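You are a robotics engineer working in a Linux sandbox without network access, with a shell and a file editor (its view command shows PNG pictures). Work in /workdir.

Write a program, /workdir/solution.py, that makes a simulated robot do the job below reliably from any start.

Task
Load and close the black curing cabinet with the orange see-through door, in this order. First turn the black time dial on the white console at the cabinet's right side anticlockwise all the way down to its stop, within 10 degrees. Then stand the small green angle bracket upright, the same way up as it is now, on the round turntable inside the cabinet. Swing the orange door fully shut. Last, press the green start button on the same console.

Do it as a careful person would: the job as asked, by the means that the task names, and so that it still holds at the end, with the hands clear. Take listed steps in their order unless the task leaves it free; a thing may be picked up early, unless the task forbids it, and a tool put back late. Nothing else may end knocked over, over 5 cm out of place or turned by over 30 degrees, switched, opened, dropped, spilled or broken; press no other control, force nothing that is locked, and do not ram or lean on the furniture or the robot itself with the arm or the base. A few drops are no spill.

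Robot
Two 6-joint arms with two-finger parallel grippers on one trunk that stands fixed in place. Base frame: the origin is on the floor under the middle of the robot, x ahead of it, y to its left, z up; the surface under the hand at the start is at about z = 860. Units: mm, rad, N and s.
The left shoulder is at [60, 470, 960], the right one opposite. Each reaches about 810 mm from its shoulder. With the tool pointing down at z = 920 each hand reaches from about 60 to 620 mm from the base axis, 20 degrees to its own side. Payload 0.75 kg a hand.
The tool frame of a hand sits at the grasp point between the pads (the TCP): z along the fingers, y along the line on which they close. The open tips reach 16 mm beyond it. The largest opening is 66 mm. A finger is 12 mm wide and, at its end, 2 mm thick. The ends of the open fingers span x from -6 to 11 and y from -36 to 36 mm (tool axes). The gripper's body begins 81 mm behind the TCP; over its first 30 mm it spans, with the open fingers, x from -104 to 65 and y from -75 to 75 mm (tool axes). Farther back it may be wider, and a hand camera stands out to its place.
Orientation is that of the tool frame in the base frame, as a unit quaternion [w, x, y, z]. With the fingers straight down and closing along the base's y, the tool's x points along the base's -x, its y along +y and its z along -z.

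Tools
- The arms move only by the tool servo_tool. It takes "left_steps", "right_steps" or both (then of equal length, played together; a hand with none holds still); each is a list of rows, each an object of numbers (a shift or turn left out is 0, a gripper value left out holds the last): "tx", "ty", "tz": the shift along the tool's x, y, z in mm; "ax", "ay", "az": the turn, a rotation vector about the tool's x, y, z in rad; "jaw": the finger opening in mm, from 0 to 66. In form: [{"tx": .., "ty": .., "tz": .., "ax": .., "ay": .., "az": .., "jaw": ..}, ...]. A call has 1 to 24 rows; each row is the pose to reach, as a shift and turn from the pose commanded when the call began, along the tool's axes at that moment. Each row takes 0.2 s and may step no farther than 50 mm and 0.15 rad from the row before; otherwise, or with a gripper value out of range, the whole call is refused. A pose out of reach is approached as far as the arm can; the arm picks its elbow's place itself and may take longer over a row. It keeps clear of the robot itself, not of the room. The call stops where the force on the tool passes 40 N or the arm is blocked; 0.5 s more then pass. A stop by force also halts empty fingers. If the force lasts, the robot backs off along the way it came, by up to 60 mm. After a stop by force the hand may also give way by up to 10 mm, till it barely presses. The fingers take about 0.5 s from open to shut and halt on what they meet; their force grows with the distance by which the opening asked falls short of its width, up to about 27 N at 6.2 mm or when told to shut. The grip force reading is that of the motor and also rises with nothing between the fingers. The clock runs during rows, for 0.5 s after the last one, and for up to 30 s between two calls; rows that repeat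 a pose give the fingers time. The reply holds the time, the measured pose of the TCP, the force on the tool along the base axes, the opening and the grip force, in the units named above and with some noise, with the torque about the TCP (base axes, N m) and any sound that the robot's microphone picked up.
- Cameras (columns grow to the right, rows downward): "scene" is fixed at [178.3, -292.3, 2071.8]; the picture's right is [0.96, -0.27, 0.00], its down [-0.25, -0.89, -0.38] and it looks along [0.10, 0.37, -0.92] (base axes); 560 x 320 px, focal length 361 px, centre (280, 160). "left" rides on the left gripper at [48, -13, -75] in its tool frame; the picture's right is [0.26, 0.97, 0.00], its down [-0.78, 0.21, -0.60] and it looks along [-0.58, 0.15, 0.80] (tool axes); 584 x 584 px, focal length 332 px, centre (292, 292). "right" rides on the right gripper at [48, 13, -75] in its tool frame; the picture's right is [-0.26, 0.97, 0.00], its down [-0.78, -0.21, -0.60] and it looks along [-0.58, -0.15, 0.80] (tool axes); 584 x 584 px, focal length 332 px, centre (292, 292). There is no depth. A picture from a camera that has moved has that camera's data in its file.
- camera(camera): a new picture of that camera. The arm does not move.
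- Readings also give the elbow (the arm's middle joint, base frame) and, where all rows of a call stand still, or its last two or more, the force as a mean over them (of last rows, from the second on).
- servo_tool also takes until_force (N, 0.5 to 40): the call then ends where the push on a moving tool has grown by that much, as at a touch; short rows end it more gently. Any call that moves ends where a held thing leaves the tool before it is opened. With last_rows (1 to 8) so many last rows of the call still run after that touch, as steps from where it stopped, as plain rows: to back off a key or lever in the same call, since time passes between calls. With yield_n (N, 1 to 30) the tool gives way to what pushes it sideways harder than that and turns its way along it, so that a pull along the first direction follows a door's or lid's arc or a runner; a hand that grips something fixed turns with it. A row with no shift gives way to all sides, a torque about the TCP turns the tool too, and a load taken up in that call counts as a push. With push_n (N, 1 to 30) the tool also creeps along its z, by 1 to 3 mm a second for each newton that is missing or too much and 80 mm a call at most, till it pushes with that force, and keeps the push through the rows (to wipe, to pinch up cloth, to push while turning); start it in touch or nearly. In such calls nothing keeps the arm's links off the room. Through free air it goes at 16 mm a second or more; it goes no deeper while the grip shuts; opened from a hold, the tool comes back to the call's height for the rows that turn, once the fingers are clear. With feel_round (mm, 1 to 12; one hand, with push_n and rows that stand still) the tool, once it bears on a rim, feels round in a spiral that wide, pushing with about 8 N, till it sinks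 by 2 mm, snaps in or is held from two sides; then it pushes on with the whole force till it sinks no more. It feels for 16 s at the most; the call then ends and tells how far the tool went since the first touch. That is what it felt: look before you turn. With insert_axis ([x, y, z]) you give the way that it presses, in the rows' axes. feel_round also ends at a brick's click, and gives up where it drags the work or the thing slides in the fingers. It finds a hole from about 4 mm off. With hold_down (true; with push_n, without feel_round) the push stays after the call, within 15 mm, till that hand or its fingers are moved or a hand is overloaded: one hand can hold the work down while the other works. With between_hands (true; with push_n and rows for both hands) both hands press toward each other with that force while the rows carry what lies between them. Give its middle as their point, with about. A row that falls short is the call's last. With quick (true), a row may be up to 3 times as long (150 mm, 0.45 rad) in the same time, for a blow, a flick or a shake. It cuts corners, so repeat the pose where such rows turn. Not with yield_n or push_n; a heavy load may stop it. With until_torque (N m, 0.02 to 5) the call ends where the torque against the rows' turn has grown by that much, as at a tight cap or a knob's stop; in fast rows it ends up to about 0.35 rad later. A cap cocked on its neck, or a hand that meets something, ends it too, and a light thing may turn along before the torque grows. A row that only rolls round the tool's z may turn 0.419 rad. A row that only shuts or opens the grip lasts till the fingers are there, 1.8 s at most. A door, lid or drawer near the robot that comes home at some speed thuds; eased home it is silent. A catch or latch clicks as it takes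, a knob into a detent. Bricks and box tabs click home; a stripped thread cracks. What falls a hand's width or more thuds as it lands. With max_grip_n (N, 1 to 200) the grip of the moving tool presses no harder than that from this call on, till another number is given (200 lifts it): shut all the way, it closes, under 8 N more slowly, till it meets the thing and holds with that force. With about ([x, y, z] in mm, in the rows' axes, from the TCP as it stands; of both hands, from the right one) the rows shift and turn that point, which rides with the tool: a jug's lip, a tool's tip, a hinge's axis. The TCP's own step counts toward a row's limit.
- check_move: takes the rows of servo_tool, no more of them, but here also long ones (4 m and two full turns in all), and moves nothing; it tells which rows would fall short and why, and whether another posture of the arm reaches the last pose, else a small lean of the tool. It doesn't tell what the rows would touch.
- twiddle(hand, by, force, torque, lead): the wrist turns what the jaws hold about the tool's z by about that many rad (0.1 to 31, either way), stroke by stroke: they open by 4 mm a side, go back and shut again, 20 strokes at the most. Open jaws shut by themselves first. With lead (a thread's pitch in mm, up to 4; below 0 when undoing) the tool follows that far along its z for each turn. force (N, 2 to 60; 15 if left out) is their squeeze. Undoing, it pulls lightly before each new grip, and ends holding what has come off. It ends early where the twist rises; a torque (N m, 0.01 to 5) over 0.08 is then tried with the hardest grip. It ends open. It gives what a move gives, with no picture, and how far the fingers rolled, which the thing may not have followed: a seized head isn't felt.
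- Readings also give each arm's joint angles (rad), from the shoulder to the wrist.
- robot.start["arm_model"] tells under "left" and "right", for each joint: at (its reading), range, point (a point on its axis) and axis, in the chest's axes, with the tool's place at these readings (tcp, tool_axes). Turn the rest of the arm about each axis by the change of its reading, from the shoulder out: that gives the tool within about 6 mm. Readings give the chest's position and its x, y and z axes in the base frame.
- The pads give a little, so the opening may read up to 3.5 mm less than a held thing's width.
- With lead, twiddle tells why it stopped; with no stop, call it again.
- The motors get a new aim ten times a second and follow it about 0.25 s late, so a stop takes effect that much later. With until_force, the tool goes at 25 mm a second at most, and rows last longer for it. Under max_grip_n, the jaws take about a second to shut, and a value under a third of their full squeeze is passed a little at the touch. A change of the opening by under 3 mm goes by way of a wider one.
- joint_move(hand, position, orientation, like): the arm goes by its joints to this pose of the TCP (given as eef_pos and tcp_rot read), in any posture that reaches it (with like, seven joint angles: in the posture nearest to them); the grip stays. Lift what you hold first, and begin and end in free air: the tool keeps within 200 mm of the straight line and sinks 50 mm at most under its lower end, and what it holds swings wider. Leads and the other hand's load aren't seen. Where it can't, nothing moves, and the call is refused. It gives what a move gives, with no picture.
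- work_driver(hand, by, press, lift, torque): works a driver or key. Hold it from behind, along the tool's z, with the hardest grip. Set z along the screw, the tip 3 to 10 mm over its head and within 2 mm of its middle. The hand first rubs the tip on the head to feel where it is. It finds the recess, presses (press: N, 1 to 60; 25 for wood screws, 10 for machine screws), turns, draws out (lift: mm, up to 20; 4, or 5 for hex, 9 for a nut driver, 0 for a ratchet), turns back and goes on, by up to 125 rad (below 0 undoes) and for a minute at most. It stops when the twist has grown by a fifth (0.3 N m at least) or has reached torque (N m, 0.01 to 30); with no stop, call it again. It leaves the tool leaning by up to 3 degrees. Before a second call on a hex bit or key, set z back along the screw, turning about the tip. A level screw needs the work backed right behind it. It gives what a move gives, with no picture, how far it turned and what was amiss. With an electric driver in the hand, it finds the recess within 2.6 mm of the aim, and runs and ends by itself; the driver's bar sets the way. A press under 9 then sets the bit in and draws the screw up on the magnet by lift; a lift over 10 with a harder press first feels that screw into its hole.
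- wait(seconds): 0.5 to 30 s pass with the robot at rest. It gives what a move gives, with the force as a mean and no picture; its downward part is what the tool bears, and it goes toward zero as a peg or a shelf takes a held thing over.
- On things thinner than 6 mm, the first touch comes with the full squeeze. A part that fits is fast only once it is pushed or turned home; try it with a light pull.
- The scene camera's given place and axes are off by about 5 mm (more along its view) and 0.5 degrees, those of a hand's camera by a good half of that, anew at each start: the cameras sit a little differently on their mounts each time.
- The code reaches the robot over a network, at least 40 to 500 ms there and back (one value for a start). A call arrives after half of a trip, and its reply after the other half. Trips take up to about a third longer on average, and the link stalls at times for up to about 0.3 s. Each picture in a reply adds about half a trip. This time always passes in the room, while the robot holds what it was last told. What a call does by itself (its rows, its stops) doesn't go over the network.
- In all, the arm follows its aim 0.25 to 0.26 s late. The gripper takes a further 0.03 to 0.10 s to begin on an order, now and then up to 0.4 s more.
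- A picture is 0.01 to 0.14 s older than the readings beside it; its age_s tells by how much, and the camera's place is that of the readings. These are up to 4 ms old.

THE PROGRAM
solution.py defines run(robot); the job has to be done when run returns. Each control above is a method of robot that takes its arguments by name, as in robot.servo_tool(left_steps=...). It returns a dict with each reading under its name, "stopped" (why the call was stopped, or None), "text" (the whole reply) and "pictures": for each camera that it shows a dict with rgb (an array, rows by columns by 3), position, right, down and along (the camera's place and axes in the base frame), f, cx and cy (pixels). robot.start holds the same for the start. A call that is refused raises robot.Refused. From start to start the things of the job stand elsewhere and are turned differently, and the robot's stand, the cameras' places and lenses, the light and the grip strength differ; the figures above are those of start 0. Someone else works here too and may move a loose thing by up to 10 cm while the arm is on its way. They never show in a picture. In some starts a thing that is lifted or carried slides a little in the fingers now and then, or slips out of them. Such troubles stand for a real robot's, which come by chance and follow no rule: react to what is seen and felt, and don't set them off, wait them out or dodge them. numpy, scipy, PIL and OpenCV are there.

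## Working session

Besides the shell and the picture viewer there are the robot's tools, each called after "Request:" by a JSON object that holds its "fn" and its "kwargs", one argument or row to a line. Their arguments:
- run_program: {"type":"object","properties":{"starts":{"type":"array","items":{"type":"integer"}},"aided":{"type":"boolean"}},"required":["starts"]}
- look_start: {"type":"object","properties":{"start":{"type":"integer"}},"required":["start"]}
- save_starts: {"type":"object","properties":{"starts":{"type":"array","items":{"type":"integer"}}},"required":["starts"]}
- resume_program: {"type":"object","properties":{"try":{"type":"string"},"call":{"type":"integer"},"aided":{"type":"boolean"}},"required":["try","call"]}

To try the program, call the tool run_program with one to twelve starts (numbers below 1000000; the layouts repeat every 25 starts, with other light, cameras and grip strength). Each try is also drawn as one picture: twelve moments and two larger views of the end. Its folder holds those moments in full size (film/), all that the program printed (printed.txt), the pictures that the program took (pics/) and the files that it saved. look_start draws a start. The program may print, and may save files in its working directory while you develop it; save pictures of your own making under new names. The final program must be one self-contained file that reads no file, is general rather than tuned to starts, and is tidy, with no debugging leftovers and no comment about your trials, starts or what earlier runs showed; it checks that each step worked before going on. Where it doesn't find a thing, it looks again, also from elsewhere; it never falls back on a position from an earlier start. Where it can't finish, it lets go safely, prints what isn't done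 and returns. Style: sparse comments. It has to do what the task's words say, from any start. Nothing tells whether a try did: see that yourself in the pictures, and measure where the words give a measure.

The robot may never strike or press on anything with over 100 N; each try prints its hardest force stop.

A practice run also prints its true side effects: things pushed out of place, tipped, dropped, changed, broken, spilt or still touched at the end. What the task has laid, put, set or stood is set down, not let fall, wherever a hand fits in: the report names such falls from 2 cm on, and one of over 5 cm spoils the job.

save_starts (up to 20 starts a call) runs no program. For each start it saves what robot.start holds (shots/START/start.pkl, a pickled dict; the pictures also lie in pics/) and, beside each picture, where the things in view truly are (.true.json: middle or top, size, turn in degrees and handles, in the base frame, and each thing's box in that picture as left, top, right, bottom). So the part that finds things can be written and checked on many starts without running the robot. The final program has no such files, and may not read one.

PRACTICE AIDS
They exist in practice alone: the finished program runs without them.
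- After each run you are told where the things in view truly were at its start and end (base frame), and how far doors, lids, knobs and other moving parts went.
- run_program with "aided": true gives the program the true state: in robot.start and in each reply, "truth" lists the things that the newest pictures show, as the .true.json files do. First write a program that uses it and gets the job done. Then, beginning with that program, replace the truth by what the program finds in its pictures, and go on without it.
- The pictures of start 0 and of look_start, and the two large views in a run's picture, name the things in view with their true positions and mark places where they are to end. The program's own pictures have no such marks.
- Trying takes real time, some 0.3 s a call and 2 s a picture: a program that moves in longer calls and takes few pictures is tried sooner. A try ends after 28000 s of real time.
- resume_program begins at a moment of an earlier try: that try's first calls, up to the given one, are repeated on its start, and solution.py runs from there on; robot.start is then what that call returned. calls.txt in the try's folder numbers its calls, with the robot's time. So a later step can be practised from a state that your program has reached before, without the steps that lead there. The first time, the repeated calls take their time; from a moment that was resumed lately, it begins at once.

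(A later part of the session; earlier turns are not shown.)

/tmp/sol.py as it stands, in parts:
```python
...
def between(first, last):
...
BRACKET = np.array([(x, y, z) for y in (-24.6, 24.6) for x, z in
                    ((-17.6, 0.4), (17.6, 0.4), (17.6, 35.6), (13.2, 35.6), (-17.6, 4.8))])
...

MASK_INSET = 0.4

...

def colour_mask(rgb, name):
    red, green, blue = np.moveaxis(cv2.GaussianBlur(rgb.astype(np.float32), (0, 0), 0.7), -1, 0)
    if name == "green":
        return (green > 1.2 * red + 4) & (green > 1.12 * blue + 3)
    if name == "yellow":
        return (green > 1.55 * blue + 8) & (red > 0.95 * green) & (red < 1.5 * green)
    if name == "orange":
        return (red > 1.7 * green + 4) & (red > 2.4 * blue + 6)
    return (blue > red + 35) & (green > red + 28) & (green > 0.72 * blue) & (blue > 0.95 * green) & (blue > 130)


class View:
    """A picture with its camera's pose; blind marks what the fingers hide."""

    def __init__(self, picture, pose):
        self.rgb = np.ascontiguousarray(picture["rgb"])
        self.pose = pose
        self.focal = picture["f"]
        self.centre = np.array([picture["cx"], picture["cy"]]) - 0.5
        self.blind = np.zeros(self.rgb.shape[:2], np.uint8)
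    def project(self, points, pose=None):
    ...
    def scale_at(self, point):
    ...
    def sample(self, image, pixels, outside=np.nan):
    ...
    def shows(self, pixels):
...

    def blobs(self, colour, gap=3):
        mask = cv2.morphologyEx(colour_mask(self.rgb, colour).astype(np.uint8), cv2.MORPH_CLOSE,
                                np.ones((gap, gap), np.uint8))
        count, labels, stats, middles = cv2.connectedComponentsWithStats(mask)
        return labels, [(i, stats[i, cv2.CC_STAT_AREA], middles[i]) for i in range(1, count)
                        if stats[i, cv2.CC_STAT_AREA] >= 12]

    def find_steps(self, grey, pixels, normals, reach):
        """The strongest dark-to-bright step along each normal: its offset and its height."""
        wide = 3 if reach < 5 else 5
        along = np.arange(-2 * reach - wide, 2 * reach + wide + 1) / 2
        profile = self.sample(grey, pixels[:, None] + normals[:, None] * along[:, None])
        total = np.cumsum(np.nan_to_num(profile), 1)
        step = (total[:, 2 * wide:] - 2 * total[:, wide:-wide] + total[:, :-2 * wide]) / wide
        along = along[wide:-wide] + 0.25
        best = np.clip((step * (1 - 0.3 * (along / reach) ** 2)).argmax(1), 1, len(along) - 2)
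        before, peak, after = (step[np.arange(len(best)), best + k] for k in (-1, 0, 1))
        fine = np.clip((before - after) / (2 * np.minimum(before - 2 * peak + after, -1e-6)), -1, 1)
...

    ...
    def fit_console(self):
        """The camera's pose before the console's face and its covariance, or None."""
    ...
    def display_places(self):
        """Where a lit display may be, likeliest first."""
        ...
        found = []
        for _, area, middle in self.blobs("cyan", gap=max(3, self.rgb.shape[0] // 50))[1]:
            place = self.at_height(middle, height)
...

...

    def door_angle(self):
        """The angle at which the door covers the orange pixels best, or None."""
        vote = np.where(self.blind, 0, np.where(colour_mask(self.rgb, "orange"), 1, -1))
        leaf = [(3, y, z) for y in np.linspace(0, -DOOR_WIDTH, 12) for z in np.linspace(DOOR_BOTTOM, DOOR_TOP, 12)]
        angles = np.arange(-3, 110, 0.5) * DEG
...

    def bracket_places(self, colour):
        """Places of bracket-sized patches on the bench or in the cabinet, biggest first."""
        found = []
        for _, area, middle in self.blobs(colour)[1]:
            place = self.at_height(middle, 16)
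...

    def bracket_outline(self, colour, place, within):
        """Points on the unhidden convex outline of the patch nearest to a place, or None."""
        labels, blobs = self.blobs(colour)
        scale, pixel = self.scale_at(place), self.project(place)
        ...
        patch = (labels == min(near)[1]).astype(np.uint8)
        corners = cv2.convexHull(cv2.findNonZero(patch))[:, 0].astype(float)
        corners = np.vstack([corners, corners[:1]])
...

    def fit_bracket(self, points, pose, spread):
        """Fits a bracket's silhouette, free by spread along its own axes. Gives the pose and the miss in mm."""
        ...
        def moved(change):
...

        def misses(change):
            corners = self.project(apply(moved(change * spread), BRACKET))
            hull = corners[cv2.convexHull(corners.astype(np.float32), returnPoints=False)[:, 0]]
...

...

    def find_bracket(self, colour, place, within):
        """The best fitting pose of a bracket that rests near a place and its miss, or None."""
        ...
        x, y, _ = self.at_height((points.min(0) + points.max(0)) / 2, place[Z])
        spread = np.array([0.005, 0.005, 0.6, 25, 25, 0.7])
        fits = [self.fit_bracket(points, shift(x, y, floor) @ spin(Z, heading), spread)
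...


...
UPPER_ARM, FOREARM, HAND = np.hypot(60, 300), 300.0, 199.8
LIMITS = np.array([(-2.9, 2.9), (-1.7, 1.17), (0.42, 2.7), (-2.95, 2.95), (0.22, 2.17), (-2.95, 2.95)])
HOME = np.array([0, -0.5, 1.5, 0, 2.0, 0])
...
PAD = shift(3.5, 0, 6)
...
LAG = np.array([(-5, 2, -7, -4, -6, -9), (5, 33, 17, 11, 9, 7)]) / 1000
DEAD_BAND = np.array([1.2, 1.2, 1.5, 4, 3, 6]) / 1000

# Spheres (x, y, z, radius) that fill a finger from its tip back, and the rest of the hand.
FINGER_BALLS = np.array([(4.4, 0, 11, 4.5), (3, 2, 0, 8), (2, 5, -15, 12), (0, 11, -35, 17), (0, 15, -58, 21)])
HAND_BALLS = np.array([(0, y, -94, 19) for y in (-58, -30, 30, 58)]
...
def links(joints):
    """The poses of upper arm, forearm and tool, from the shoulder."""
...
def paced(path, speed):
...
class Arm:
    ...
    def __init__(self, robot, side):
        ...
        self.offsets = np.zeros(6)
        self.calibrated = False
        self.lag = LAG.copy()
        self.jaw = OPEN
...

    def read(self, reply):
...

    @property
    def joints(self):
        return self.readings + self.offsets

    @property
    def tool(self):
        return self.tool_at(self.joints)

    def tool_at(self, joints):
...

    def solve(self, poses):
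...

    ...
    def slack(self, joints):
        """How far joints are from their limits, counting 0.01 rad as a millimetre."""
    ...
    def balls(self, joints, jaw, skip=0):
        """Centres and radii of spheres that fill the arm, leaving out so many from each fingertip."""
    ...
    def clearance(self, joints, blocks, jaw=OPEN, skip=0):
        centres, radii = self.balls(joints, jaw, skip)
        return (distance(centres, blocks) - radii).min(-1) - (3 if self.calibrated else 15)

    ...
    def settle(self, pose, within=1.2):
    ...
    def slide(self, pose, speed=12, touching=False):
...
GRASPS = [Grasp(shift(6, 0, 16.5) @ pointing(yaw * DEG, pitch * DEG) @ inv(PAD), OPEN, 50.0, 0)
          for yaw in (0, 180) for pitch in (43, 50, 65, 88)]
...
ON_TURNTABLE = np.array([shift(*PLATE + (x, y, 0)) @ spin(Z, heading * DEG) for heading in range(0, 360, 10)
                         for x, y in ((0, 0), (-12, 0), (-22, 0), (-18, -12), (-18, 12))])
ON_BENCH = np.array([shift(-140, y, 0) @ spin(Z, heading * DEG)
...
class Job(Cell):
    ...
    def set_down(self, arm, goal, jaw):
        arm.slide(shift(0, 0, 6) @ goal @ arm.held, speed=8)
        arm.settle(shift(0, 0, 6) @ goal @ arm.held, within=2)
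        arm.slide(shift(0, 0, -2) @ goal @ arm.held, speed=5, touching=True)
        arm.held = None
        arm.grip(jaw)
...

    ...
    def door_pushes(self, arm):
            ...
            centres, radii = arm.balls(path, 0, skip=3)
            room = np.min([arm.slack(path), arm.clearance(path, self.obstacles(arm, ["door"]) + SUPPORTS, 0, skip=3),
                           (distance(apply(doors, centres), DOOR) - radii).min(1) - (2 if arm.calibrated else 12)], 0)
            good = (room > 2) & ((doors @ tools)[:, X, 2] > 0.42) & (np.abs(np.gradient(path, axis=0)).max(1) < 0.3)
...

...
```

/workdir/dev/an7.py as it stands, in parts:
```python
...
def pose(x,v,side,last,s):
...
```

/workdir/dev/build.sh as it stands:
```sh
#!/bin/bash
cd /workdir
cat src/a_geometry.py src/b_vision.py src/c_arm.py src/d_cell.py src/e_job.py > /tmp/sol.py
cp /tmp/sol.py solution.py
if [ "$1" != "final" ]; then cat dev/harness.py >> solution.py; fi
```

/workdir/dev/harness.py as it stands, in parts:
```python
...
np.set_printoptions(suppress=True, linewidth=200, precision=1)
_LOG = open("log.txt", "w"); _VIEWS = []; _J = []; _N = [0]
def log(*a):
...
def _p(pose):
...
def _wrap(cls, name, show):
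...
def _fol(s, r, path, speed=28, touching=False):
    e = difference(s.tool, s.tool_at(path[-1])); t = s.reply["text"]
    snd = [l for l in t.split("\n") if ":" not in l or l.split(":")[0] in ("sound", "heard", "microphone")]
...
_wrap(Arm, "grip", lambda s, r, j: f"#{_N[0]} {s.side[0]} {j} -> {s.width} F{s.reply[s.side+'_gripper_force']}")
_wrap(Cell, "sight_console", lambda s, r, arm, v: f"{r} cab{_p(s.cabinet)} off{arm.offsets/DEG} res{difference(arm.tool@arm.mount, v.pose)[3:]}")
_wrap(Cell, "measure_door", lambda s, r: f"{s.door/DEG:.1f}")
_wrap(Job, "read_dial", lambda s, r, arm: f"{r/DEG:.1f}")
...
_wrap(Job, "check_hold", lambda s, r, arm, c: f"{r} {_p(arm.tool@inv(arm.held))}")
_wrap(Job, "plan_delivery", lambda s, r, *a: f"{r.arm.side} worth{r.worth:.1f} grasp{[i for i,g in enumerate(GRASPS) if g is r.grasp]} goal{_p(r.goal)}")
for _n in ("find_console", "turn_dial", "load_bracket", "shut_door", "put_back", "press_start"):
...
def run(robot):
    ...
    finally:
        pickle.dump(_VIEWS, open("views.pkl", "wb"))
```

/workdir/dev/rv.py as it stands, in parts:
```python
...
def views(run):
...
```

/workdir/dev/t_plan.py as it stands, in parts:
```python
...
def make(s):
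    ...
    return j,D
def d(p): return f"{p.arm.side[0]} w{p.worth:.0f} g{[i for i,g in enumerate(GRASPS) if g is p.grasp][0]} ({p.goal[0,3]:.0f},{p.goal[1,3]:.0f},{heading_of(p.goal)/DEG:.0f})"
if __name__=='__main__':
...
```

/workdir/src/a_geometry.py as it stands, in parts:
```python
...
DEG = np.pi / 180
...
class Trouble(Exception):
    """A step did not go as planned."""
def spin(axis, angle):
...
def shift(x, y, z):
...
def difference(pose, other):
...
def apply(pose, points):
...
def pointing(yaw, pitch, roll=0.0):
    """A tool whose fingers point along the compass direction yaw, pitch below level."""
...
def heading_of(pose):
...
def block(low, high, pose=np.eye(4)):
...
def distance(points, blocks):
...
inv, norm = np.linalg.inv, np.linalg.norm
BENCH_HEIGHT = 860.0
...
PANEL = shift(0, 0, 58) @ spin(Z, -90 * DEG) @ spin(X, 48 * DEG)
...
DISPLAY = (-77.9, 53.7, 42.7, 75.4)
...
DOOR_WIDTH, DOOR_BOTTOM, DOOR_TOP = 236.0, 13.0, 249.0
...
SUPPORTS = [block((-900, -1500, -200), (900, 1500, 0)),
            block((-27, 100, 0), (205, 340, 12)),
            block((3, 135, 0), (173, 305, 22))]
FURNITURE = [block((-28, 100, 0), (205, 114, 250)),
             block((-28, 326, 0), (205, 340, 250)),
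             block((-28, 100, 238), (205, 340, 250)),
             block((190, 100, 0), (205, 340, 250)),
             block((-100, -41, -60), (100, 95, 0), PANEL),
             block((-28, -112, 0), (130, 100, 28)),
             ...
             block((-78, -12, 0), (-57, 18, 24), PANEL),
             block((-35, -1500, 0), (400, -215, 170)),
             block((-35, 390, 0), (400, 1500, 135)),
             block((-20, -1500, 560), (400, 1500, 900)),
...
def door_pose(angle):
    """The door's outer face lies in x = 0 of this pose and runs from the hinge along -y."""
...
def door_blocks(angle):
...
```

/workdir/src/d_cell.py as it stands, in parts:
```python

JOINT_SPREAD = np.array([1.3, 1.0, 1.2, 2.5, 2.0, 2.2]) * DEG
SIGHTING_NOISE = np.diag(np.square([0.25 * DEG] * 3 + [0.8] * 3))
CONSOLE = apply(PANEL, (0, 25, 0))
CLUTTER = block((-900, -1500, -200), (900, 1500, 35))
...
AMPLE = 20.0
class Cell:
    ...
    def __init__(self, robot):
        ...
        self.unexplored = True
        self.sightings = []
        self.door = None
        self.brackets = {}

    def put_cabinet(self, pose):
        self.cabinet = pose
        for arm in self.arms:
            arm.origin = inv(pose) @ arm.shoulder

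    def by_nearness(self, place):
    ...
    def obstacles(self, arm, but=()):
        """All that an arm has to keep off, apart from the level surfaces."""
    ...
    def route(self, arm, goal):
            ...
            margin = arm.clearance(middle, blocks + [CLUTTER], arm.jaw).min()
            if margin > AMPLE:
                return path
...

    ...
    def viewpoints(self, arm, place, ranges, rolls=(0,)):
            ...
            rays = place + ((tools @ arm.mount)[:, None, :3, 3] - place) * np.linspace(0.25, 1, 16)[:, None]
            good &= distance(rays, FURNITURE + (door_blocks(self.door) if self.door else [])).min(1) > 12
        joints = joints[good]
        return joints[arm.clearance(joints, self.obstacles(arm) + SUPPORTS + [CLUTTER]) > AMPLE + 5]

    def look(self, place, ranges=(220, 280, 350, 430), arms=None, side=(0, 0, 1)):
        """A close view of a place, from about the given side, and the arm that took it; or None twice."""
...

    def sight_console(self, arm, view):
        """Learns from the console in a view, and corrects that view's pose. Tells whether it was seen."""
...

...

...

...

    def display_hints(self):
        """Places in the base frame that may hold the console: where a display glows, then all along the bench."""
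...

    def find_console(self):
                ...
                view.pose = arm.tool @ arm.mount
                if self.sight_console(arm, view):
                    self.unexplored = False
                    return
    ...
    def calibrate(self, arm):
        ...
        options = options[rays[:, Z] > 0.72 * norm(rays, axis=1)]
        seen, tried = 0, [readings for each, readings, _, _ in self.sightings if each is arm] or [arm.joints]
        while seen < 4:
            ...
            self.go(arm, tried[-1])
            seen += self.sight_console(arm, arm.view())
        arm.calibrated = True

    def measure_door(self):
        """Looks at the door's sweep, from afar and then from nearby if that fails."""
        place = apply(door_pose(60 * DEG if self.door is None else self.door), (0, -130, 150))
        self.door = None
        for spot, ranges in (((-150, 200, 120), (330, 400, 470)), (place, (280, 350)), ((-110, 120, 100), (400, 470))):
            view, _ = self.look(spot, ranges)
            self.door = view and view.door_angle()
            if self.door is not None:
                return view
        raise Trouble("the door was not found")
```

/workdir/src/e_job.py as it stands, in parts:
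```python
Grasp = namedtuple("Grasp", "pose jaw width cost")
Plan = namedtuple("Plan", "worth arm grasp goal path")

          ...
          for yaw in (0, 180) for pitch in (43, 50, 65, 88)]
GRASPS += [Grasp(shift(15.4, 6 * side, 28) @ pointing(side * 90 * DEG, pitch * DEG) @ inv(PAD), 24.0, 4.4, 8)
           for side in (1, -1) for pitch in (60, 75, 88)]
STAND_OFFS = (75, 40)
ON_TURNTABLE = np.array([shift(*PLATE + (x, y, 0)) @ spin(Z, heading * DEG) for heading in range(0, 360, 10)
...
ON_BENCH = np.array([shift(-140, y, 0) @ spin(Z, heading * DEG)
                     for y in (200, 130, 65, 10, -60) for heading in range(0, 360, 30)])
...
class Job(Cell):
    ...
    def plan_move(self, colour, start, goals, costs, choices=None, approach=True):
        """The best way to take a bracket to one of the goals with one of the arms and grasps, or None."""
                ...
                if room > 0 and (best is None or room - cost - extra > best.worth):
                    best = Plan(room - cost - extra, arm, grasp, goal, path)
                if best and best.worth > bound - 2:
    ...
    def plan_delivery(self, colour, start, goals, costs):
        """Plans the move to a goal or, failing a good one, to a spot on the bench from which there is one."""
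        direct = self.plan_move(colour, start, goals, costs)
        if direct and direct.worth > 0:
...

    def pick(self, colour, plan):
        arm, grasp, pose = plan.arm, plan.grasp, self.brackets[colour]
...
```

```bash
cd /workdir; python - <<'E'
def sub(p,pairs):
    s=open(p).read()
    for a,b in pairs:
        if isinstance(a,tuple):
            i=s.index(a[0]); j=s.index(a[1],i); s=s[:i]+b+s[j:]
        else:
            assert a in s,a
            s=s.replace(a,b)
    open(p,'w').write(s)
open('dev/ed.py','w').write('''def sub(p,pairs):
    p='/workdir/'+p; s=open(p).read()
    for a,b in pairs:
        if isinstance(a,tuple):
            i=s.index(a[0]); j=s.index(a[1],i) if a[1] else len(s); s=s[:i]+b+s[j:]
        else:
            assert a in s,a
            s=s.replace(a,b)
    open(p,'w').write(s)
''')
sub('src/a_geometry.py',[("             block((-35, -1500, 0), (400, -215, 170)),\n",
"""             block((-36, -1500, 0), (400, -236, 12)),
             block((-18, -412, 0), (195, -304, 150)),
             block((12, -440, 0), (170, -277, 150)),
             block((38, -465, 0), (400, -252, 150)),
             block((-48, -1500, 0), (400, -430, 170)),
""")])
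sub('src/b_vision.py',[(("def colour_mask(","class View"),'''def tint(rgb, name):
    """How strongly each pixel has a colour; 1 is just enough."""
    red, green, blue = np.moveaxis(np.log(cv2.GaussianBlur(rgb.astype(np.float32), (0, 0), 0.8) + 2), -1, 0)
    if name == "green":
        return (green - np.maximum(red, blue)) / 0.19
    if name == "yellow":
        return (green - blue) / 0.47 * (red > green - 0.05) * (red < green + 0.4)
    if name == "orange":
        return np.minimum((red - green) / 0.55, (red - blue) / 0.85)
    return np.minimum((blue - red) / 0.17, (green - red) / 0.14) * (abs(blue - green - 0.14) < 0.19) * (blue > 4.9)


'''),
(("    def blobs(","    def find_steps"),'''    def blobs(self, mask, gap=3):
        mask = cv2.morphologyEx(mask.astype(np.uint8), cv2.MORPH_CLOSE, np.ones((gap, gap), np.uint8))
        count, labels, stats, middles = cv2.connectedComponentsWithStats(mask)
        return [(stats[i, cv2.CC_STAT_AREA], middles[i], labels == i) for i in range(1, count)
                if stats[i, cv2.CC_STAT_AREA] >= 12]

'''),
('for _, area, middle in self.blobs("cyan", gap=max(3, self.rgb.shape[0] // 50))[1]:','for area, middle, _ in self.blobs(tint(self.rgb, "cyan") > 1, gap=max(3, self.rgb.shape[0] // 50)):'),
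('colour_mask(self.rgb, "orange")','tint(self.rgb, "orange") > 1'),
('for _, area, middle in self.blobs(colour)[1]:','for area, middle, _ in self.blobs(tint(self.rgb, colour) > 1):'),
(("        labels, blobs = self.blobs(colour)","        corners = cv2.convexHull(cv2.findNonZero"),'''        strength, scale, pixel = tint(self.rgb, colour), self.scale_at(place), self.project(place)
        near = [(norm(middle - pixel), patch) for area, middle, patch in self.blobs(strength > 1)
                if area > 450 * scale ** 2 and norm(middle - pixel) < within * scale]
        if not near:
            return None
        _, patch = min(near, key=lambda item: item[0])
        pieces = self.blobs(patch & (strength > 0.48 * np.median(strength[patch])))
        patch = np.any([piece for area, _, piece in pieces if area > 15 * scale ** 2], axis=0).astype(np.uint8)
'''),
("MASK_INSET = 0.4","MASK_INSET = 0.8"),
("leaf = [(3, y, z) for y in np.linspace(0, -DOOR_WIDTH, 12) for z in np.linspace(DOOR_BOTTOM, DOOR_TOP, 12)]",
 "leaf = list(product((0, 6), np.linspace(0, -DOOR_WIDTH, 12), np.linspace(DOOR_BOTTOM, DOOR_TOP, 12)))"),
("    def door_angle(self):",'''    def display(self):
        """The display as seen from straight ahead, one pixel a millimetre, and NaN where it is hidden."""
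        x, y = np.meshgrid(np.arange(DISPLAY[0] + 2, DISPLAY[1] - 2), np.arange(DISPLAY[3] - 2, DISPLAY[2] + 2, -1))
        pixels = self.project(apply(PANEL, np.dstack([x, y, np.zeros_like(x)])))
        return np.where(self.shows(pixels), self.sample(self.rgb[..., 1].astype(np.float32), pixels), np.nan)

    def door_angle(self):'''),
])
sub('src/c_arm.py',[("(0.42, 2.7)","(0.52, 2.7)"),
("DEAD_BAND = np.array([1.2, 1.2, 1.5, 4, 3, 6]) / 1000\n","""DEAD_BAND = np.array([1.2, 1.2, 1.5, 4, 3, 6]) / 1000
JOINT_SPREAD = np.array([1.3, 1.0, 1.2, 2.5, 2.0, 2.2]) * DEG
SIGHTING_NOISE = np.diag(np.square([0.25 * DEG] * 3 + [0.8] * 3))
"""),
("        self.calibrated = False\n","        self.sightings = []\n        self.calibrated = False\n"),
(" - radii).min(-1) - (3 if self.calibrated else 15)"," - radii).min(-1) - 3"),
("    @property\n    def tool(self):",'''    @property
    def doubt(self):
        return 0 if self.calibrated else 15

    @property
    def tool(self):'''),
])
open('src/c_arm.py','a').write('''
    def learn(self, view):
        """Refits the arm's place and offsets if a view shows the console, and corrects that view's pose."""
        fit = view.fit_console()
        if fit is None:
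            return False
        view.pose = PANEL @ fit[0]
        self.sightings.append((self.readings, fit[0], inv(np.linalg.cholesky(fit[1] + SIGHTING_NOISE))))
        spread = np.r_[300, 300, 4, 0.6 * DEG, JOINT_SPREAD]
        guess = shift(*self.origin[:2, 3], self.shoulder[Z, 3] - BENCH_HEIGHT)

        def unpack(values):
            values = values * spread
            return guess @ shift(*values[:3]) @ spin(Z, values[3]), values[4:]

        def misses(values):
            origin, offsets = unpack(values)
            rows = [weight @ difference(inv(PANEL) @ origin @ links(readings + offsets)[2] @ self.mount, eye)
                    for readings, eye, weight in self.sightings]
            return np.concatenate(rows + [values])

        self.origin, self.offsets = unpack(least_squares(misses, np.zeros(len(spread)), max_nfev=15).x)
        return True
''')
sub('src/d_cell.py',[(("JOINT_SPREAD =","CONSOLE ="),""),
("        self.sightings = []\n",""),
("""        for arm in self.arms:
            arm.origin = inv(pose) @ arm.shoulder""","""        for arm in self.arms:
            if not arm.sightings:
                arm.origin = inv(pose) @ arm.shoulder"""),
(("    def sight_console(","    def display_hints"),""),
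("""                if self.sight_console(arm, view):
                    self.unexplored = False""","""                if arm.learn(view):
                    self.put_cabinet(arm.shoulder @ inv(arm.origin))
                    self.unexplored = False"""),
("[readings for each, readings, _, _ in self.sightings if each is arm] or [arm.joints]","[sighting[0] for sighting in arm.sightings] or [arm.joints]"),
("seen += self.sight_console(arm, arm.view())\n        arm.calibrated = True","seen += arm.learn(arm.view())\n        arm.calibrated = True\n        self.put_cabinet(arm.shoulder @ inv(arm.origin))"),
("margin > AMPLE:","margin > AMPLE + arm.doubt:"),
("> AMPLE + 5]","> AMPLE + 5 + arm.doubt]"),
(("    def measure_door(","        raise Trouble(\"the door was not found\")"),'''    def measure_door(self):
        """Finds the door's angle in a view of its face; the door is taken to be anywhere until then."""
        expected = self.door
        for guess in ([] if expected is None else [expected]) + [70 * DEG, 10 * DEG, 100 * DEG]:
            place, normal = apply(door_pose(guess), (0, -130, 120)), door_pose(guess)[:3, 0]
            arm = self.by_nearness(place)[0]
            side = normal * np.sign(normal @ (arm.origin[:3, 3] - place)) * 0.7 + (0, 0, 0.7)
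            view, _ = self.look(place, (350, 410, 470), side=side)
            angle = view and view.door_angle()
            if angle is not None:
                self.door = max(angle, 0.0)
                return view
'''),
("(door_blocks(self.door) if self.door else [])","(door_blocks(self.door) if self.door and opaque_door else [])"),
])
sub('src/d_cell.py',[("(door_blocks(self.door) if self.door and opaque_door else [])).min(1) > 12","leaf).min(1) > 12"),
("            good &= distance(rays, FURNITURE +","            leaf = [] if self.door is None else door_blocks(self.door)[:1]\n            good &= distance(rays, FURNITURE +"),
("; the door is taken to be anywhere until then.",".")])
sub('src/e_job.py',[("self.sight_console(arm, view)","arm.learn(view)"),
("arm.clearance(path, self.obstacles(arm, [\"door\"]) + SUPPORTS, 0, skip=3),","arm.clearance(path, self.obstacles(arm, [\"door\"]) + SUPPORTS, 0, skip=3) - arm.doubt,"),
("(2 if arm.calibrated else 12)","2 - 0.7 * arm.doubt"),
("""        arm.slide(shift(0, 0, 6) @ goal @ arm.held, speed=8)
        arm.settle(shift(0, 0, 6) @ goal @ arm.held, within=2)
        arm.slide(shift(0, 0, -2) @ goal @ arm.held, speed=5, touching=True)
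""","""        arm.slide(shift(0, 0, 5) @ goal @ arm.held, speed=8)
        for depth in (2, 5):
            arm.slide(shift(0, 0, -depth) @ goal @ arm.held, speed=5, touching=True)
            if (arm.tool @ inv(arm.held))[Z, 3] < goal[Z, 3] + 2:
                break
"""),
("for x, y in ((0, 0), (-12, 0), (-22, 0), (-18, -12), (-18, 12))","for x, y in ((0, 0), (-12, 0), (-24, 0), (-18, -12), (-18, 12), (-30, 14), (-30, -14))"),
])
sub('dev/harness.py',[(("_wrap(Cell, \"sight_console\"","_wrap(Cell, \"measure_door\""),'''_wrap(Arm, "learn", lambda s, r, v: f"{r} cab{_p(s.shoulder@inv(s.origin))} off{s.offsets/DEG} res{difference(s.tool@s.mount, v.pose)[3:]}")\n'''),
("    e = difference(s.tool, s.tool_at(path[-1]))","    _MOV.append((s.side, s.readings.copy(), s.aim.copy(), paced(path, speed)[-3:] , touching, speed, s.held is not None))\n    e = difference(s.tool, s.tool_at(path[-1]))"),
("_J = [];","_J = []; _MOV = [];"),
('''open("views.pkl", "wb"))''','''open("views.pkl", "wb")); pickle.dump(_MOV, open("mov.pkl", "wb"))''')])
E
dev/build.sh; cat > /tmp/o.py <<'E'
import sys; sys.path.insert(0,'dev')
from rv import *
V=views('007')
v=V[41]; e=v.tool@inv(v.held); pts=v.bracket_outline('green',apply(e,(0,0,16)),45); p,m=v.fit_bracket(pts,shift(76,219,30),np.array([0.03, 0.1, 0.03, 4, 1.5, 4])); print(difference(p,np.eye(4))*[57,57,57,1,1,1],m)
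for n,pl in ((31,(-153,161,16)),(33,(-153,161,16)),(36,(-153,161,16)),(51,(76,220,38)),(61,(76,220,38)),(63,(76,220,38)),(28,(-153,161,16)),(9,(-153,161,16))):
    r=V[n].find_bracket('green',np.array(pl,float),40); print(n,r and (r[0][:3,3],round(heading_of(r[0])/DEG,1),round(r[1],2)), V[n].bracket_places('green'))
for n in (28,61,63,65): print(V[n].door_angle() and V[n].door_angle()/DEG)
E
python /tmp/o.py; cp /tmp/sol.py /tmp/ab.py; python dev/t_vis.py | cut -c1-170;  timeout 300 python dev/t_plan.py 0 21 3 7 6
```

```text
[ -0.1  -2.1  -0.   76.9 219.   30.6] 0.15847150449061542
31 (array([-153.1,  161.1,   -0. ]), np.float64(20.7), np.float64(0.29)) [array([-152.1,  161.5,   16. ])]
33 (array([-152.2,  162.1,    0.4]), np.float64(21.2), np.float64(0.14)) [array([-154.6,  162. ,   16. ])]
36 (array([-152.9,  162. ,    0.6]), np.float64(21.4), np.float64(0.18)) [array([-156.8,  161.4,   16. ])]
51 (array([ 73.7, 218.9,  22.7]), np.float64(0.3), np.float64(0.44)) [array([ 64.2, 220.2,  38. ])]
61 (array([ 86. , 226.1,   8. ]), np.float64(0.5), np.float64(2.33)) [array([ 77.7, 217.5,  38. ])]
63 (array([ 83.2, 224.8,   9.6]), np.float64(1.0), np.float64(2.11)) [array([ 76.8, 217.9,  38. ])]
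28 (array([-152. ,  161.4,    0.1]), np.float64(20.8), np.float64(0.53)) [array([-151.4,  161.4,   16. ])]
9 (array([-145.2,  160.1,   -7.3]), np.float64(16.8), np.float64(1.88)) [array([-145.9,  143.3,   16. ])]
102.0
None
None
None
 0 |s [9 3] G[7 5] |l [20 44] m0.97 door 108 |r [  101 -1149] m1.00 door None
 1 |s [ 8 -1] G[ 8 -1] |l  m0.83 door 98 |r [-9 28] m0.92 dial 51 door None
 2 |s [ -8 -21] G[-4  8] |l  m0.68 door None |r [-14  18] m1.00 dial 55 B[-0.9 -1.1 -0.1] 0 miss 0.67 door None
 3 |s [-10  -1] G[-7 -2] |l  m1.00 door 104 |r  m0.93 door None
 4 |s [ -5 -19] G[-5 -2] |l  m0.88 door None |r [56  2] m0.80 dial 52 B[-1.4 -0.9  0.3] -0 miss 0.40 door None
 5 |s  G[ 3 14] |l  m0.92 door 94 |r [ -1 -11] m0.58 dial 51 B[-0.7 -0.1  0.1] 0 miss 0.30 door None
 6 |s [-13   7] G[-3 21] |l  m1.00 door None |r [ 16 -11] m0.97 dial None B[  6.7  -3.1 -10.8] 0 miss 1.85 door None
 7 |s [-38  33] G[-13  28] |l  m0.80 door 103 |r [-18  -1] m0.70 dial 51 B[-1.4 -0.3  1.4] -1 miss 0.41 door None
 8 |s [ -8 -25] G[-6  1] |l  m0.75 door None |r [12 38] m0.97 dial 57 B[ 1.5 -0.8 -7.5] 2 miss 1.38 door None
 9 |s [  7 -33] G[ 7 -8] |l  m0.72 door None |r [-20   3] m0.75 dial 51 door None
10 |s [-2  3] G[ 2 15] |l [-10  25] m0.97 door 102 |r [7 9] m0.92 dial 51 B[ 1.  -0.5 -3.4] -1 miss 0.76 door None
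11 |s [ -4 -38] G[-1  4] |l  m0.65 door None |r [-26  14] m0.70 dial 51 B[ 0.8 -2.1 -5.8] 1 miss 1.04 door None
12 |s [-7 -9] G[-3  9] |l  m0.78 door None |r [-10 -12] m1.00 dial 52 B[-1.1 -0.4  0. ] 1 miss 0.51 door None
13 |s [-14 -12] G[-6 10] |l  m0.68 door None |r [-5  7] m0.98 dial 50 B[-0.6 -0.7 -0.3] 1 miss 0.38 door None
14 |s [ 3 -5] G[3 2] |l  m0.68 door None |r [ 41 -18] m1.00 dial 51 door None
15 |s [ -5 -19] G[-1  2] |l  m0.77 door None |r [-2 18] m0.97 dial 50 B[-1.1  0.6  0.1] 0 miss 0.33 door None
16 |s [-7 -6] G[-4  9] |l  m0.70 door None |r [1 9] m0.90 dial 63 B[ 1.  -4.5  0. ] 178 miss 0.51 door None
17 |s [-2  4] G[-3  3] |l  m0.67 door 106 |r [-24   5] m0.90 dial 51 B[-0.7 -0.5 -0.4] 1 miss 0.43 door None
18 |s [-14   2] G[-10  10] |l  m0.93 door 97 |r [ 27 -10] m0.83 dial 52 B[ 0.1 -0.2 -0.9] -0 miss 0.84 door None
19 |s [ -8 -13] G[ 1 17] |l  m0.65 door None |r [25 -1] m0.78 dial 51 door None
20 |s [ 10 -36] G[10 -7] |l  m0.68 door None |r [23 -5] m0.90 dial 53 B[-0.4  0.1  0.2] 0 miss 0.32 door None
21 |s [-6  4] G[-7  9] |l [-5 45] m1.00 door 97 |r [ 29 -12] m0.73 dial 49 B[ 0.4 -1.4 -0.2] -3 miss 0.65 door None
22 |s [17 17] [ 23 -32] G[21  5] |l  m0.85 door 102 |r [ 5 -6] m0.90 dial 51 B[-1.5 -0.6  2.8] 0 miss 0.63 door None
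23 |s [-19 -11] G[-17  -2] |l  m0.55 door None |r [  0 -13] m0.90 dial 55 B[  5.2  -1.9 -11.1] -1 miss 1.93 door None
24 |s [ -5 -26] G[-4 -1] |l  m0.95 door None |r [-3 14] m0.80 dial 50 B[-0.5  1.  -1. ] -1 miss 0.62 door None
25 |s [ 5 15] [-222 -539] [-210 -852] [  14 -278] G[11  8] |l [20 32] m0.98 door 108 |r [  204 -1168] m0.87 door None
26 |s [-3 -7] G[-2 -3] |l  m0.97 door 96 |r [-17  30] m0.97 dial 51 B[-1.4  0.2  0.2] 0 miss 0.29 door None
27 |s [ -7 -16] G[-4 11] |l  m0.63 door None |r [-10  22] m0.73 dial 58 B[ 0.  -2.  -0.4] -0 miss 0.69 door None
28 |s [-1  1] G[-1  6] |l  m0.87 door 106 |r [-9 -4] m0.90 dial 52 B[-1.  -0.9  0. ] 1 miss 0.45 door None
29 |s [-19  17] [ -9 -49] G[-17   1] |l  m0.75 door None |r [43  2] m1.00 dial 52 B[-1.2 -0.7  1.1] -0 miss 0.44 door None
30 |s [-191 -777] G[ 5 11] |l  m0.92 door 92 |r [ 4 -6] [  7 -51] m0.85 dial 55 B[ 0.8 -1.6 -0.7] 1 miss 0.58 door None
31 |s [-3 -3] G[4 1] |l  m0.77 door None |r [44 35] m0.70 dial 50 B[-0.1 -0.8 -1.1] -1 miss 0.99 door None
32 |s [ -3 -11] G[0 0] |l [-1 49] m0.83 door 103 |r [-16 -10] m0.92 dial 56 B[ 0.5 -1.6 -0.5] -1 miss 0.53 door None
33 |s [ -9 -13] G[-5  6] |l  m0.80 door None |r [ 6 36] m1.00 dial 54 B[-0.9 -1.6 -0.7] 1 miss 0.44 door None
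34 |s [-16  -5] G[-14   7] |l  m0.68 door None |r [-15  -1] m0.98 dial 52 B[-1.1 -0.2 -0.1] 3 miss 0.53 door None
35 |s [  0 -35] G[ 4 -8] |l  m0.65 door None |r [10 -1] m0.95 dial 51 B[-1.1 -0.5  0.6] 0 miss 0.95 door None
36 |s [ -9 -36] G[-7  0] |l  m0.77 door None |r [-24  15] m0.98 dial 54 B[ 2.  -1.3 -6. ] 2 miss 1.11 door None
37 |s [ 6 -6] G[10 19] |l  m0.70 door None |r [-14 -21] m0.87 dial 49 B[ 0.4 -1.8 -0.2] 1 miss 0.76 door None
38 |s [ -5 -18] G[2 8] |l  m0.80 door None |r [-6 30] m0.60 dial 54 B[ 0.8  1.5 -0.1] -1 miss 0.59 door None
39 |s [-5  5] G[-2 -1] |l  m0.78 door None |r [  4 -31] m0.98 dial 52 B[ 0.3 -1.  -0.4] 1 miss 0.46 door None
0 [542.  40.] dial l 10 | r w12 g2 (-140,-60,-30) l w14 g0 (76,220,0) no way was found to move the yellow bracket 21.3s
21 [642. -60.] dial r 6 | r w-5 g5 (-140,130,-150) l w2 g4 (58,206,180) no way was found to move the yellow bracket 3.7s
3 [492. -10.] dial r 10 | l w4 g5 (64,220,170) |door l-2(29) 0.3s
7 [492. -10.] dial r 10 | l w13 g0 (64,220,0) |door l-2(29) 0.2s
6 [ 592. -360.] dial r 5 | r w14 g0 (76,220,0) |door l53(19) r-2(22) 0.3s
```

```bash
cd /workdir; python - <<'E'
import sys; sys.path.insert(0,'dev')
from ed import sub
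sub('src/b_vision.py',[(("        def misses(change):\n            corners","    def find_bracket"),'''        def misses(values):
            corners = self.project(apply(moved(values[:6] * spread), BRACKET))
            hull = corners[cv2.convexHull(corners.astype(np.float32), returnPoints=False)[:, 0]]
            normals = (np.roll(hull, -1, 0) - hull)[:, ::-1] * (1, -1)
            normals /= norm(normals, axis=1, keepdims=True) + 1e-9
            outside = ((points @ normals.T - (hull * normals).sum(1)).max(1) + MASK_INSET * (1 + values[6])) / scale
            return np.r_[0.6 * outside / (1 + outside ** 2) ** 0.25, values]

        fit = least_squares(misses, np.zeros(7), max_nfev=25, ftol=1e-3, diff_step=1e-3)
        return moved(fit.x[:6] * spread), np.sqrt(2 * fit.cost / len(points)) / 0.6

'''),("0.6, 25, 25, 0.7])","0.6, 25, 25, 1])")])
E
dev/build.sh; python /tmp/o.py; cp /tmp/sol.py /tmp/ab.py; python dev/t_vis.py | grep -o ' B\[.*miss ....' | tr '\n' ';'; cat > /tmp/dbg.py <<'E'
import sys; sys.path.insert(0,'dev')
from t_plan import *
for s in (0,21,4):
    j,D=make(s); j.brackets.pop('green')
    for a in j.arms: a.calibrated=True
    st=j.brackets['yellow']; print(s,st[:3,3],heading_of(st)/DEG)
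    r=j.arms[s!=4]
    for i,g in enumerate(GRASPS):
        tool=st@g.pose; w=r.solve(between(tool@shift(0,0,-75),tool))
        c,rad=r.balls(w,g.jaw); dd=(distance(c,j.obstacles(r,['yellow']))-rad)
        print(i,'slack %.0f clr %.0f'%(r.slack(w).min(), r.clearance(w,j.obstacles(r,['yellow']),g.jaw).min()), w[-1], np.unravel_index(dd.argmin(),dd.shape))
E
python /tmp/dbg.py | sed 's/np.int64//g'
```

```text
[ -0.   -2.    0.   76.8 219.1  30.6] 0.16478371454152474
31 (array([-153.2,  161.1,    0. ]), np.float64(20.7), np.float64(0.28)) [array([-152.1,  161.5,   16. ])]
33 (array([-151.9,  162.2,    0.2]), np.float64(21.2), np.float64(0.14)) [array([-154.6,  162. ,   16. ])]
36 (array([-152.5,  162.1,    0.4]), np.float64(21.3), np.float64(0.19)) [array([-156.8,  161.4,   16. ])]
51 (array([ 74.5, 218.8,  22.4]), np.float64(0.2), np.float64(0.4)) [array([ 64.2, 220.2,  38. ])]
61 (array([ 75.5, 219.1,  21.9]), np.float64(0.3), np.float64(0.49)) [array([ 77.7, 217.5,  38. ])]
63 (array([ 75.9, 220. ,  21.9]), np.float64(1.5), np.float64(0.55)) [array([ 76.8, 217.9,  38. ])]
28 (array([-151.9,  161.5,   -0. ]), np.float64(21.1), np.float64(0.48)) [array([-151.4,  161.4,   16. ])]
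9 (array([-147.7,  149.2,   -0.3]), np.float64(19.1), np.float64(0.65)) [array([-145.9,  143.3,   16. ])]
102.0
None
None
None
 B[-1.  -1.1 -0.1] 1 miss 0.53; B[-1.2 -0.9 -0. ] -0 miss 0.35; B[-0.6  0.   0. ] 1 miss 0.29; B[-0.4 -0.4 -0.1] -0 miss 0.49; B[-1.  -0.4  0.1] -0 miss 0.27; B[-0.9 -3.8 -0.1] 2 miss 0.40; B[-0.4 -0.2 -0.1] -0 miss 0.46; B[-1.1 -0.5 -0.1] 1 miss 0.41; B[-1.1 -0.4 -0.1] 1 miss 0.46; B[-0.7 -0.6 -0.1] 1 miss 0.36; B[-1.1  0.6  0. ] -0 miss 0.31; B[1.3 5.4 0. ] 88 miss 0.50; B[-0.9 -0.4 -0.1] 1 miss 0.39; B[-0.3 -0.4 -0.1] -0 miss 0.70; B[-0.3  0.1 -0. ] 0 miss 0.29; B[ 0.2 -1.3 -0. ] -3 miss 0.56; B[-0.6 -0.1  0.1] 0 miss 0.38; B[-0.5  1.1 -0.1] -2 miss 0.63; B[-1.   1.3 -0.1] -1 miss 0.51; B[-1.3  0.3 -0. ] 1 miss 0.27; B[-0.2 -2.  -0.1] 0 miss 0.56; B[-0.9 -0.9 -0.1] 1 miss 0.42; B[-0.9 -0.8  0. ] -0 miss 0.29; B[ 0.1 -2.  -0.1] 1 miss 0.37; B[-0.6  0.9 -0. ] -1 miss 0.47; B[ 0.3 -1.6 -0. ] -0 miss 0.43; B[-1.1 -1.9 -0. ] 1 miss 0.34; B[-1.5 -0.3 -0. ] 4 miss 0.67; B[-0.7 -1.  -0.1] -0 miss 0.58; B[-0.  -0.1 -0.2] 2 miss 0.49; B[-0.1 -3.  -0.1] 1 miss 0.53; B[ 0.6  2.2 -0.1] -1 miss 0.54; B[ 0.2 -1.2 -0.1] 1 miss 0.40;0 [-147.  313.    0.] -5.0
0 slack 5 clr -24 [-0.5 -0.1  2.6  2.   0.3 -2.3] ((0), (4))
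1 slack 2 clr -24 [-0.5 -0.1  2.5  1.4  0.2 -1.7] ((0), (4))
2 slack 24 clr -24 [-0.4 -0.   2.3  0.3  0.5 -0.6] ((0), (4))
3 slack 71 clr -20 [-0.3  0.2  2.   0.   1.  -0.3] ((0), (4))
4 slack -6 clr -41 [-0.3  0.7  1.3 -0.1  1.9  3. ] ((0), (30))
5 slack -3 clr -38 [-0.3  0.6  1.4 -0.1  1.8  3. ] ((0), (27))
6 slack -2 clr -30 [-0.3  0.4  1.6 -0.1  1.5  3. ] ((3), (20))
7 slack 5 clr -20 [-0.3  0.2  2.  -0.   1.   2.9] ((10), (8))
8 slack 64 clr -17 [-0.6  0.3  1.8  0.5  1.3 -2.2] ((10), (14))
9 slack 79 clr -30 [-0.4  0.2  1.9  0.3  1.1 -2. ] ((0), (14))
10 slack 77 clr -20 [-0.3  0.2  1.9  0.   1.  -1.8] ((0), (15))
11 slack 70 clr -27 [-0.1  0.2  2.  -0.6  1.   1.9] ((10), (18))
12 slack 73 clr -37 [-0.2  0.2  2.  -0.3  1.   1.6] ((10), (20))
13 slack 78 clr -18 [-0.3  0.2  1.9 -0.   1.   1.3] ((10), (17))
21 [-147.  304.    0.] -5.0
0 slack 17 clr -22 [-0.6  0.3  2.   1.4  0.4 -1.8] ((0), (13))
1 slack 19 clr -22 [-0.6  0.3  2.   0.9  0.4 -1.3] ((10), (4))
2 slack 44 clr -24 [-0.6  0.4  1.8  0.3  0.7 -0.7] ((10), (4))
3 slack 61 clr -24 [-0.5  0.6  1.4  0.   1.2 -0.4] ((0), (4))
4 slack -33 clr -38 [-0.4  1.3  0.2 -0.3  2.4  2.7] ((0), (26))
5 slack -32 clr -38 [-0.4  1.3  0.2 -0.3  2.3  2.7] ((1), (25))
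6 slack -32 clr -38 [-0.4  0.9  0.7 -0.1  1.9  2.8] ((0), (24))
7 slack 19 clr -24 [-0.5  0.6  1.3 -0.   1.3  2.8] ((0), (9))
8 slack 10 clr -9 [-0.6  0.8  1.   0.4  1.6 -2.1] ((10), (14))
9 slack 39 clr -30 [-0.5  0.7  1.2  0.2  1.4 -2.1] ((3), (14))
10 slack 57 clr -25 [-0.5  0.6  1.3  0.   1.3 -2. ] ((0), (15))
11 slack 64 clr -36 [-0.3  0.5  1.5 -0.6  1.1  1.6] ((10), (18))
12 slack 63 clr -38 [-0.4  0.5  1.4 -0.3  1.2  1.4] ((8), (20))
13 slack 58 clr -20 [-0.5  0.6  1.3 -0.   1.3  1.2] ((0), (16))
4 [-147.  294.    0.] -5.0
0 slack 48 clr -18 [ 1.2  0.7  1.3 -0.9  1.   1.7] ((10), (13))
1 slack 49 clr -18 [ 1.1  0.7  1.3 -0.8  1.   1.6] ((10), (13))
2 slack 46 clr -20 [ 1.1  0.7  1.2 -0.4  1.1  1.3] ((10), (13))
3 slack 1 clr -22 [ 0.9  0.9  0.8 -0.   1.5  1. ] ((0), (13))
4 slack -32 clr 5 [ 0.7  1.3  0.2  0.7  2.2 -2.1] ((0), (20))
5 slack -32 clr -17 [ 0.8  1.3  0.2  0.6  2.1 -2.1] ((0), (20))
6 slack -32 clr -12 [ 0.8  1.2  0.2  0.4  2.  -2.1] ((10), (10))
7 slack -16 clr -22 [ 0.9  0.9  0.8  0.   1.5 -2.1] ((0), (10))
8 slack 58 clr 1 [ 0.8  0.6  1.4  0.4  0.8 -0.9] ((10), (14))
9 slack 46 clr -30 [ 0.9  0.7  1.1  0.2  1.2 -0.7] ((8), (14))
10 slack -32 clr -20 [ 0.9  0.9  0.7  0.   1.5 -0.6] ((10), (15))
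11 slack -32 clr -25 [ 1.   1.2  0.2 -0.3  2.2  2.5] ((10), (20))
12 slack -32 clr -15 [ 1.   1.2  0.2 -0.1  2.   2.6] ((10), (16))
13 slack -32 clr -13 [ 0.9  0.9  0.7 -0.   1.6  2.6] ((2), (16))
```

```bash
cd /workdir; python - <<'E'
import sys; sys.path.insert(0,'dev')
from ed import sub
sub('src/e_job.py',[(("GRASPS += [","STAND_OFFS"),'''GRASPS += [Grasp(shift(15.4, side * along, 28) @ pointing(side * 90 * DEG, pitch * DEG) @ inv(PAD), 24.0, 4.4, 8)
           for side in (1, -1) for pitch, along in ((51, 6), (65, 4), (90, 0), (120, -6))]
''')])
E
dev/build.sh;  timeout 300 python dev/t_plan.py 0 21 4 24
```

```text
0 [542.  40.] dial l 10 | r w12 g2 (-140,-60,-30) l w14 g0 (76,220,0) |Y l w-4 g15 (-140,200,0) |door l-2(29) |Y l w20 g2 (-147,313,-5) 22.3s
21 [642. -60.] dial r 6 | r w-5 g5 (-140,130,-150) l w2 g4 (58,206,180) |Y l w-13 g15 (-140,130,-120) |door l-2(26) |Y l w8 g8 (-147,304,-5) 3.6s
4 [ 542. -310.] dial r 10 | r w15 g4 (88,220,180) |Y r w4 g8 (-140,65,0) |door l26(15) r-2(32) |Y r w20 g0 (-147,294,-5) 0.2s
24 [ 542. -260.] dial r 10 | r w13 g7 (-140,10,180) r w14 g4 (70,232,-170) |Y r w14 g0 (-140,65,0) |door l20(15) r-2(32) |Y r w20 g0 (-147,248,-5) 11.5s
```

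```bash
cd /workdir; python - <<'E'
import sys; sys.path.insert(0,'dev')
from ed import sub
sub('src/e_job.py',[('"worth arm grasp goal path"','"worth room arm grasp goal path"'),
("Plan(room - cost - extra, arm,","Plan(room - cost - extra, room, arm,"),
(("        direct = self.plan_move(colour, start, goals, costs)","    def pick("),'''        best = self.plan_move(colour, start, goals, costs)
        if best and best.room > 7:
            return best
        legs = filter(None, (self.plan_move(colour, start, spot[None], np.zeros(1)) for spot in ON_BENCH))
        for leg in sorted(legs, key=lambda leg: -leg.worth):
            to_beat = best.room + 3 if best else 0
            onward = to_beat < min(leg.room, 15) and self.plan_move(colour, leg.goal, goals, costs)
            if onward and onward.room > to_beat:
                best = leg._replace(room=min(leg.room, onward.room))
        if best is None:
            raise Trouble(f"no way was found to move the {colour} bracket")
        return best

''')])
sub('dev/harness.py',[("worth{r.worth:.1f}","room{r.room:.1f}")])
sub('dev/t_plan.py',[("w{p.worth:.0f}","w{p.room:.0f}")])
E
dev/build.sh;  timeout 500 python dev/t_plan.py | cut -d'|' -f1,2,3,5- 
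```

```text
0 [542.  40.] dial l 10 | r w17 g2 (-140,-60,-30) l w17 g0 (76,220,0) |Y l w13 g15 (-140,65,-30) |Y l w15 g2 (-147,313,-5) 2.1s
1 [ 542. -260.] dial r 10 | r w14 g0 (-140,10,90) r w14 g4 (88,220,-170) |door l20(15) r-2(32) 5.2s
2 [ 492. -310.] dial r 10 | r w7 g0 (88,220,-20) |door l20(14) r-2(32) 0.2s
3 [492. -10.] dial r 10 | l w8 g5 (64,220,170) |door l-2(29) 0.3s
4 [ 542. -310.] dial r 10 | r w17 g4 (88,220,180) |Y r w20 g8 (-140,65,0) |Y r w20 g0 (-147,294,-5) 0.3s
5 [ 492. -210.] dial r 10 | r w17 g3 (-140,65,120) r w17 g4 (58,234,-170) |door l20(19) r-2(28) 4.0s
6 [ 592. -360.] dial r 5 | r w17 g0 (76,220,0) |door l53(19) r-2(22) 0.3s
7 [492. -10.] dial r 10 | l w17 g0 (64,220,0) |door l-2(29) 0.2s
8 [ 492. -310.] dial r 10 | r w17 g0 (76,220,0) |door l20(14) r-2(32) 0.3s
9 [ 592. -310.] dial r 10 | r w17 g6 (-140,200,180) r w17 g4 (70,232,-170) |door l33(11) r-2(28) 2.6s
10 [ 492. -210.] dial r 10 | r w17 g0 (70,232,20) |door l20(19) r-2(28) 0.2s
11 [ 542. -260.] dial r 10 | r w17 g4 (70,232,-170) |door l20(15) r-2(32) 0.2s
12 [ 592. -310.] dial r 10 | r w17 g4 (70,232,-170) |door l33(11) r-2(28) 0.1s
13 [ 492. -210.] dial r 10 | r w9 g4 (88,220,-170) |door l20(19) r-2(28) 0.4s
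14 [ 592. -310.] dial r 10 | r w16 g6 (-140,10,-90) r w16 g0 (70,232,20) |door l33(11) r-2(28) 5.2s
15 [ 592. -310.] dial r 10 | r w16 g2 (-140,200,0) r w16 g0 (70,232,20) |door l33(11) r-2(28) 4.4s
16 [ 592. -310.] dial r 10 | r w17 g6 (-140,200,180) r w17 g4 (70,232,-170) |door l33(11) r-2(28) 5.1s
17 [ 542. -260.] dial r 10 | r w17 g4 (70,232,-170) |door l20(15) r-2(32) 0.2s
18 [ 492. -210.] dial r 10 | r w15 g4 (-140,-60,-90) r w17 g0 (70,232,20) |door l20(19) r-2(28) 4.0s
19 [ 492. -310.] dial r 10 | r w12 g0 (88,220,0) |door l20(14) r-2(32) 0.2s
20 [ 542. -260.] dial r 10 | r w11 g4 (88,220,-170) |door l20(15) r-2(32) 0.2s
21 [642. -60.] dial r 6 | r w7 g5 (-140,130,-150) l w7 g4 (58,206,180) |Y l w7 g15 (-140,65,-120) |Y l w18 g8 (-147,304,-5) 4.1s
22 [ 492. -210.] dial r 10 | r w17 g2 (-140,200,30) r w17 g0 (70,232,20) |door l20(19) r-2(28) 2.1s
23 [ 542. -260.] dial r 10 | r w14 g6 (-140,200,-150) r w14 g4 (88,220,-170) |door l20(15) r-2(32) 5.3s
24 [ 542. -260.] dial r 10 | r w17 g7 (-140,65,180) r w17 g4 (58,234,-170) |Y r w20 g0 (-140,65,0) |Y r w20 g0 (-147,248,-5) 2.3s
```

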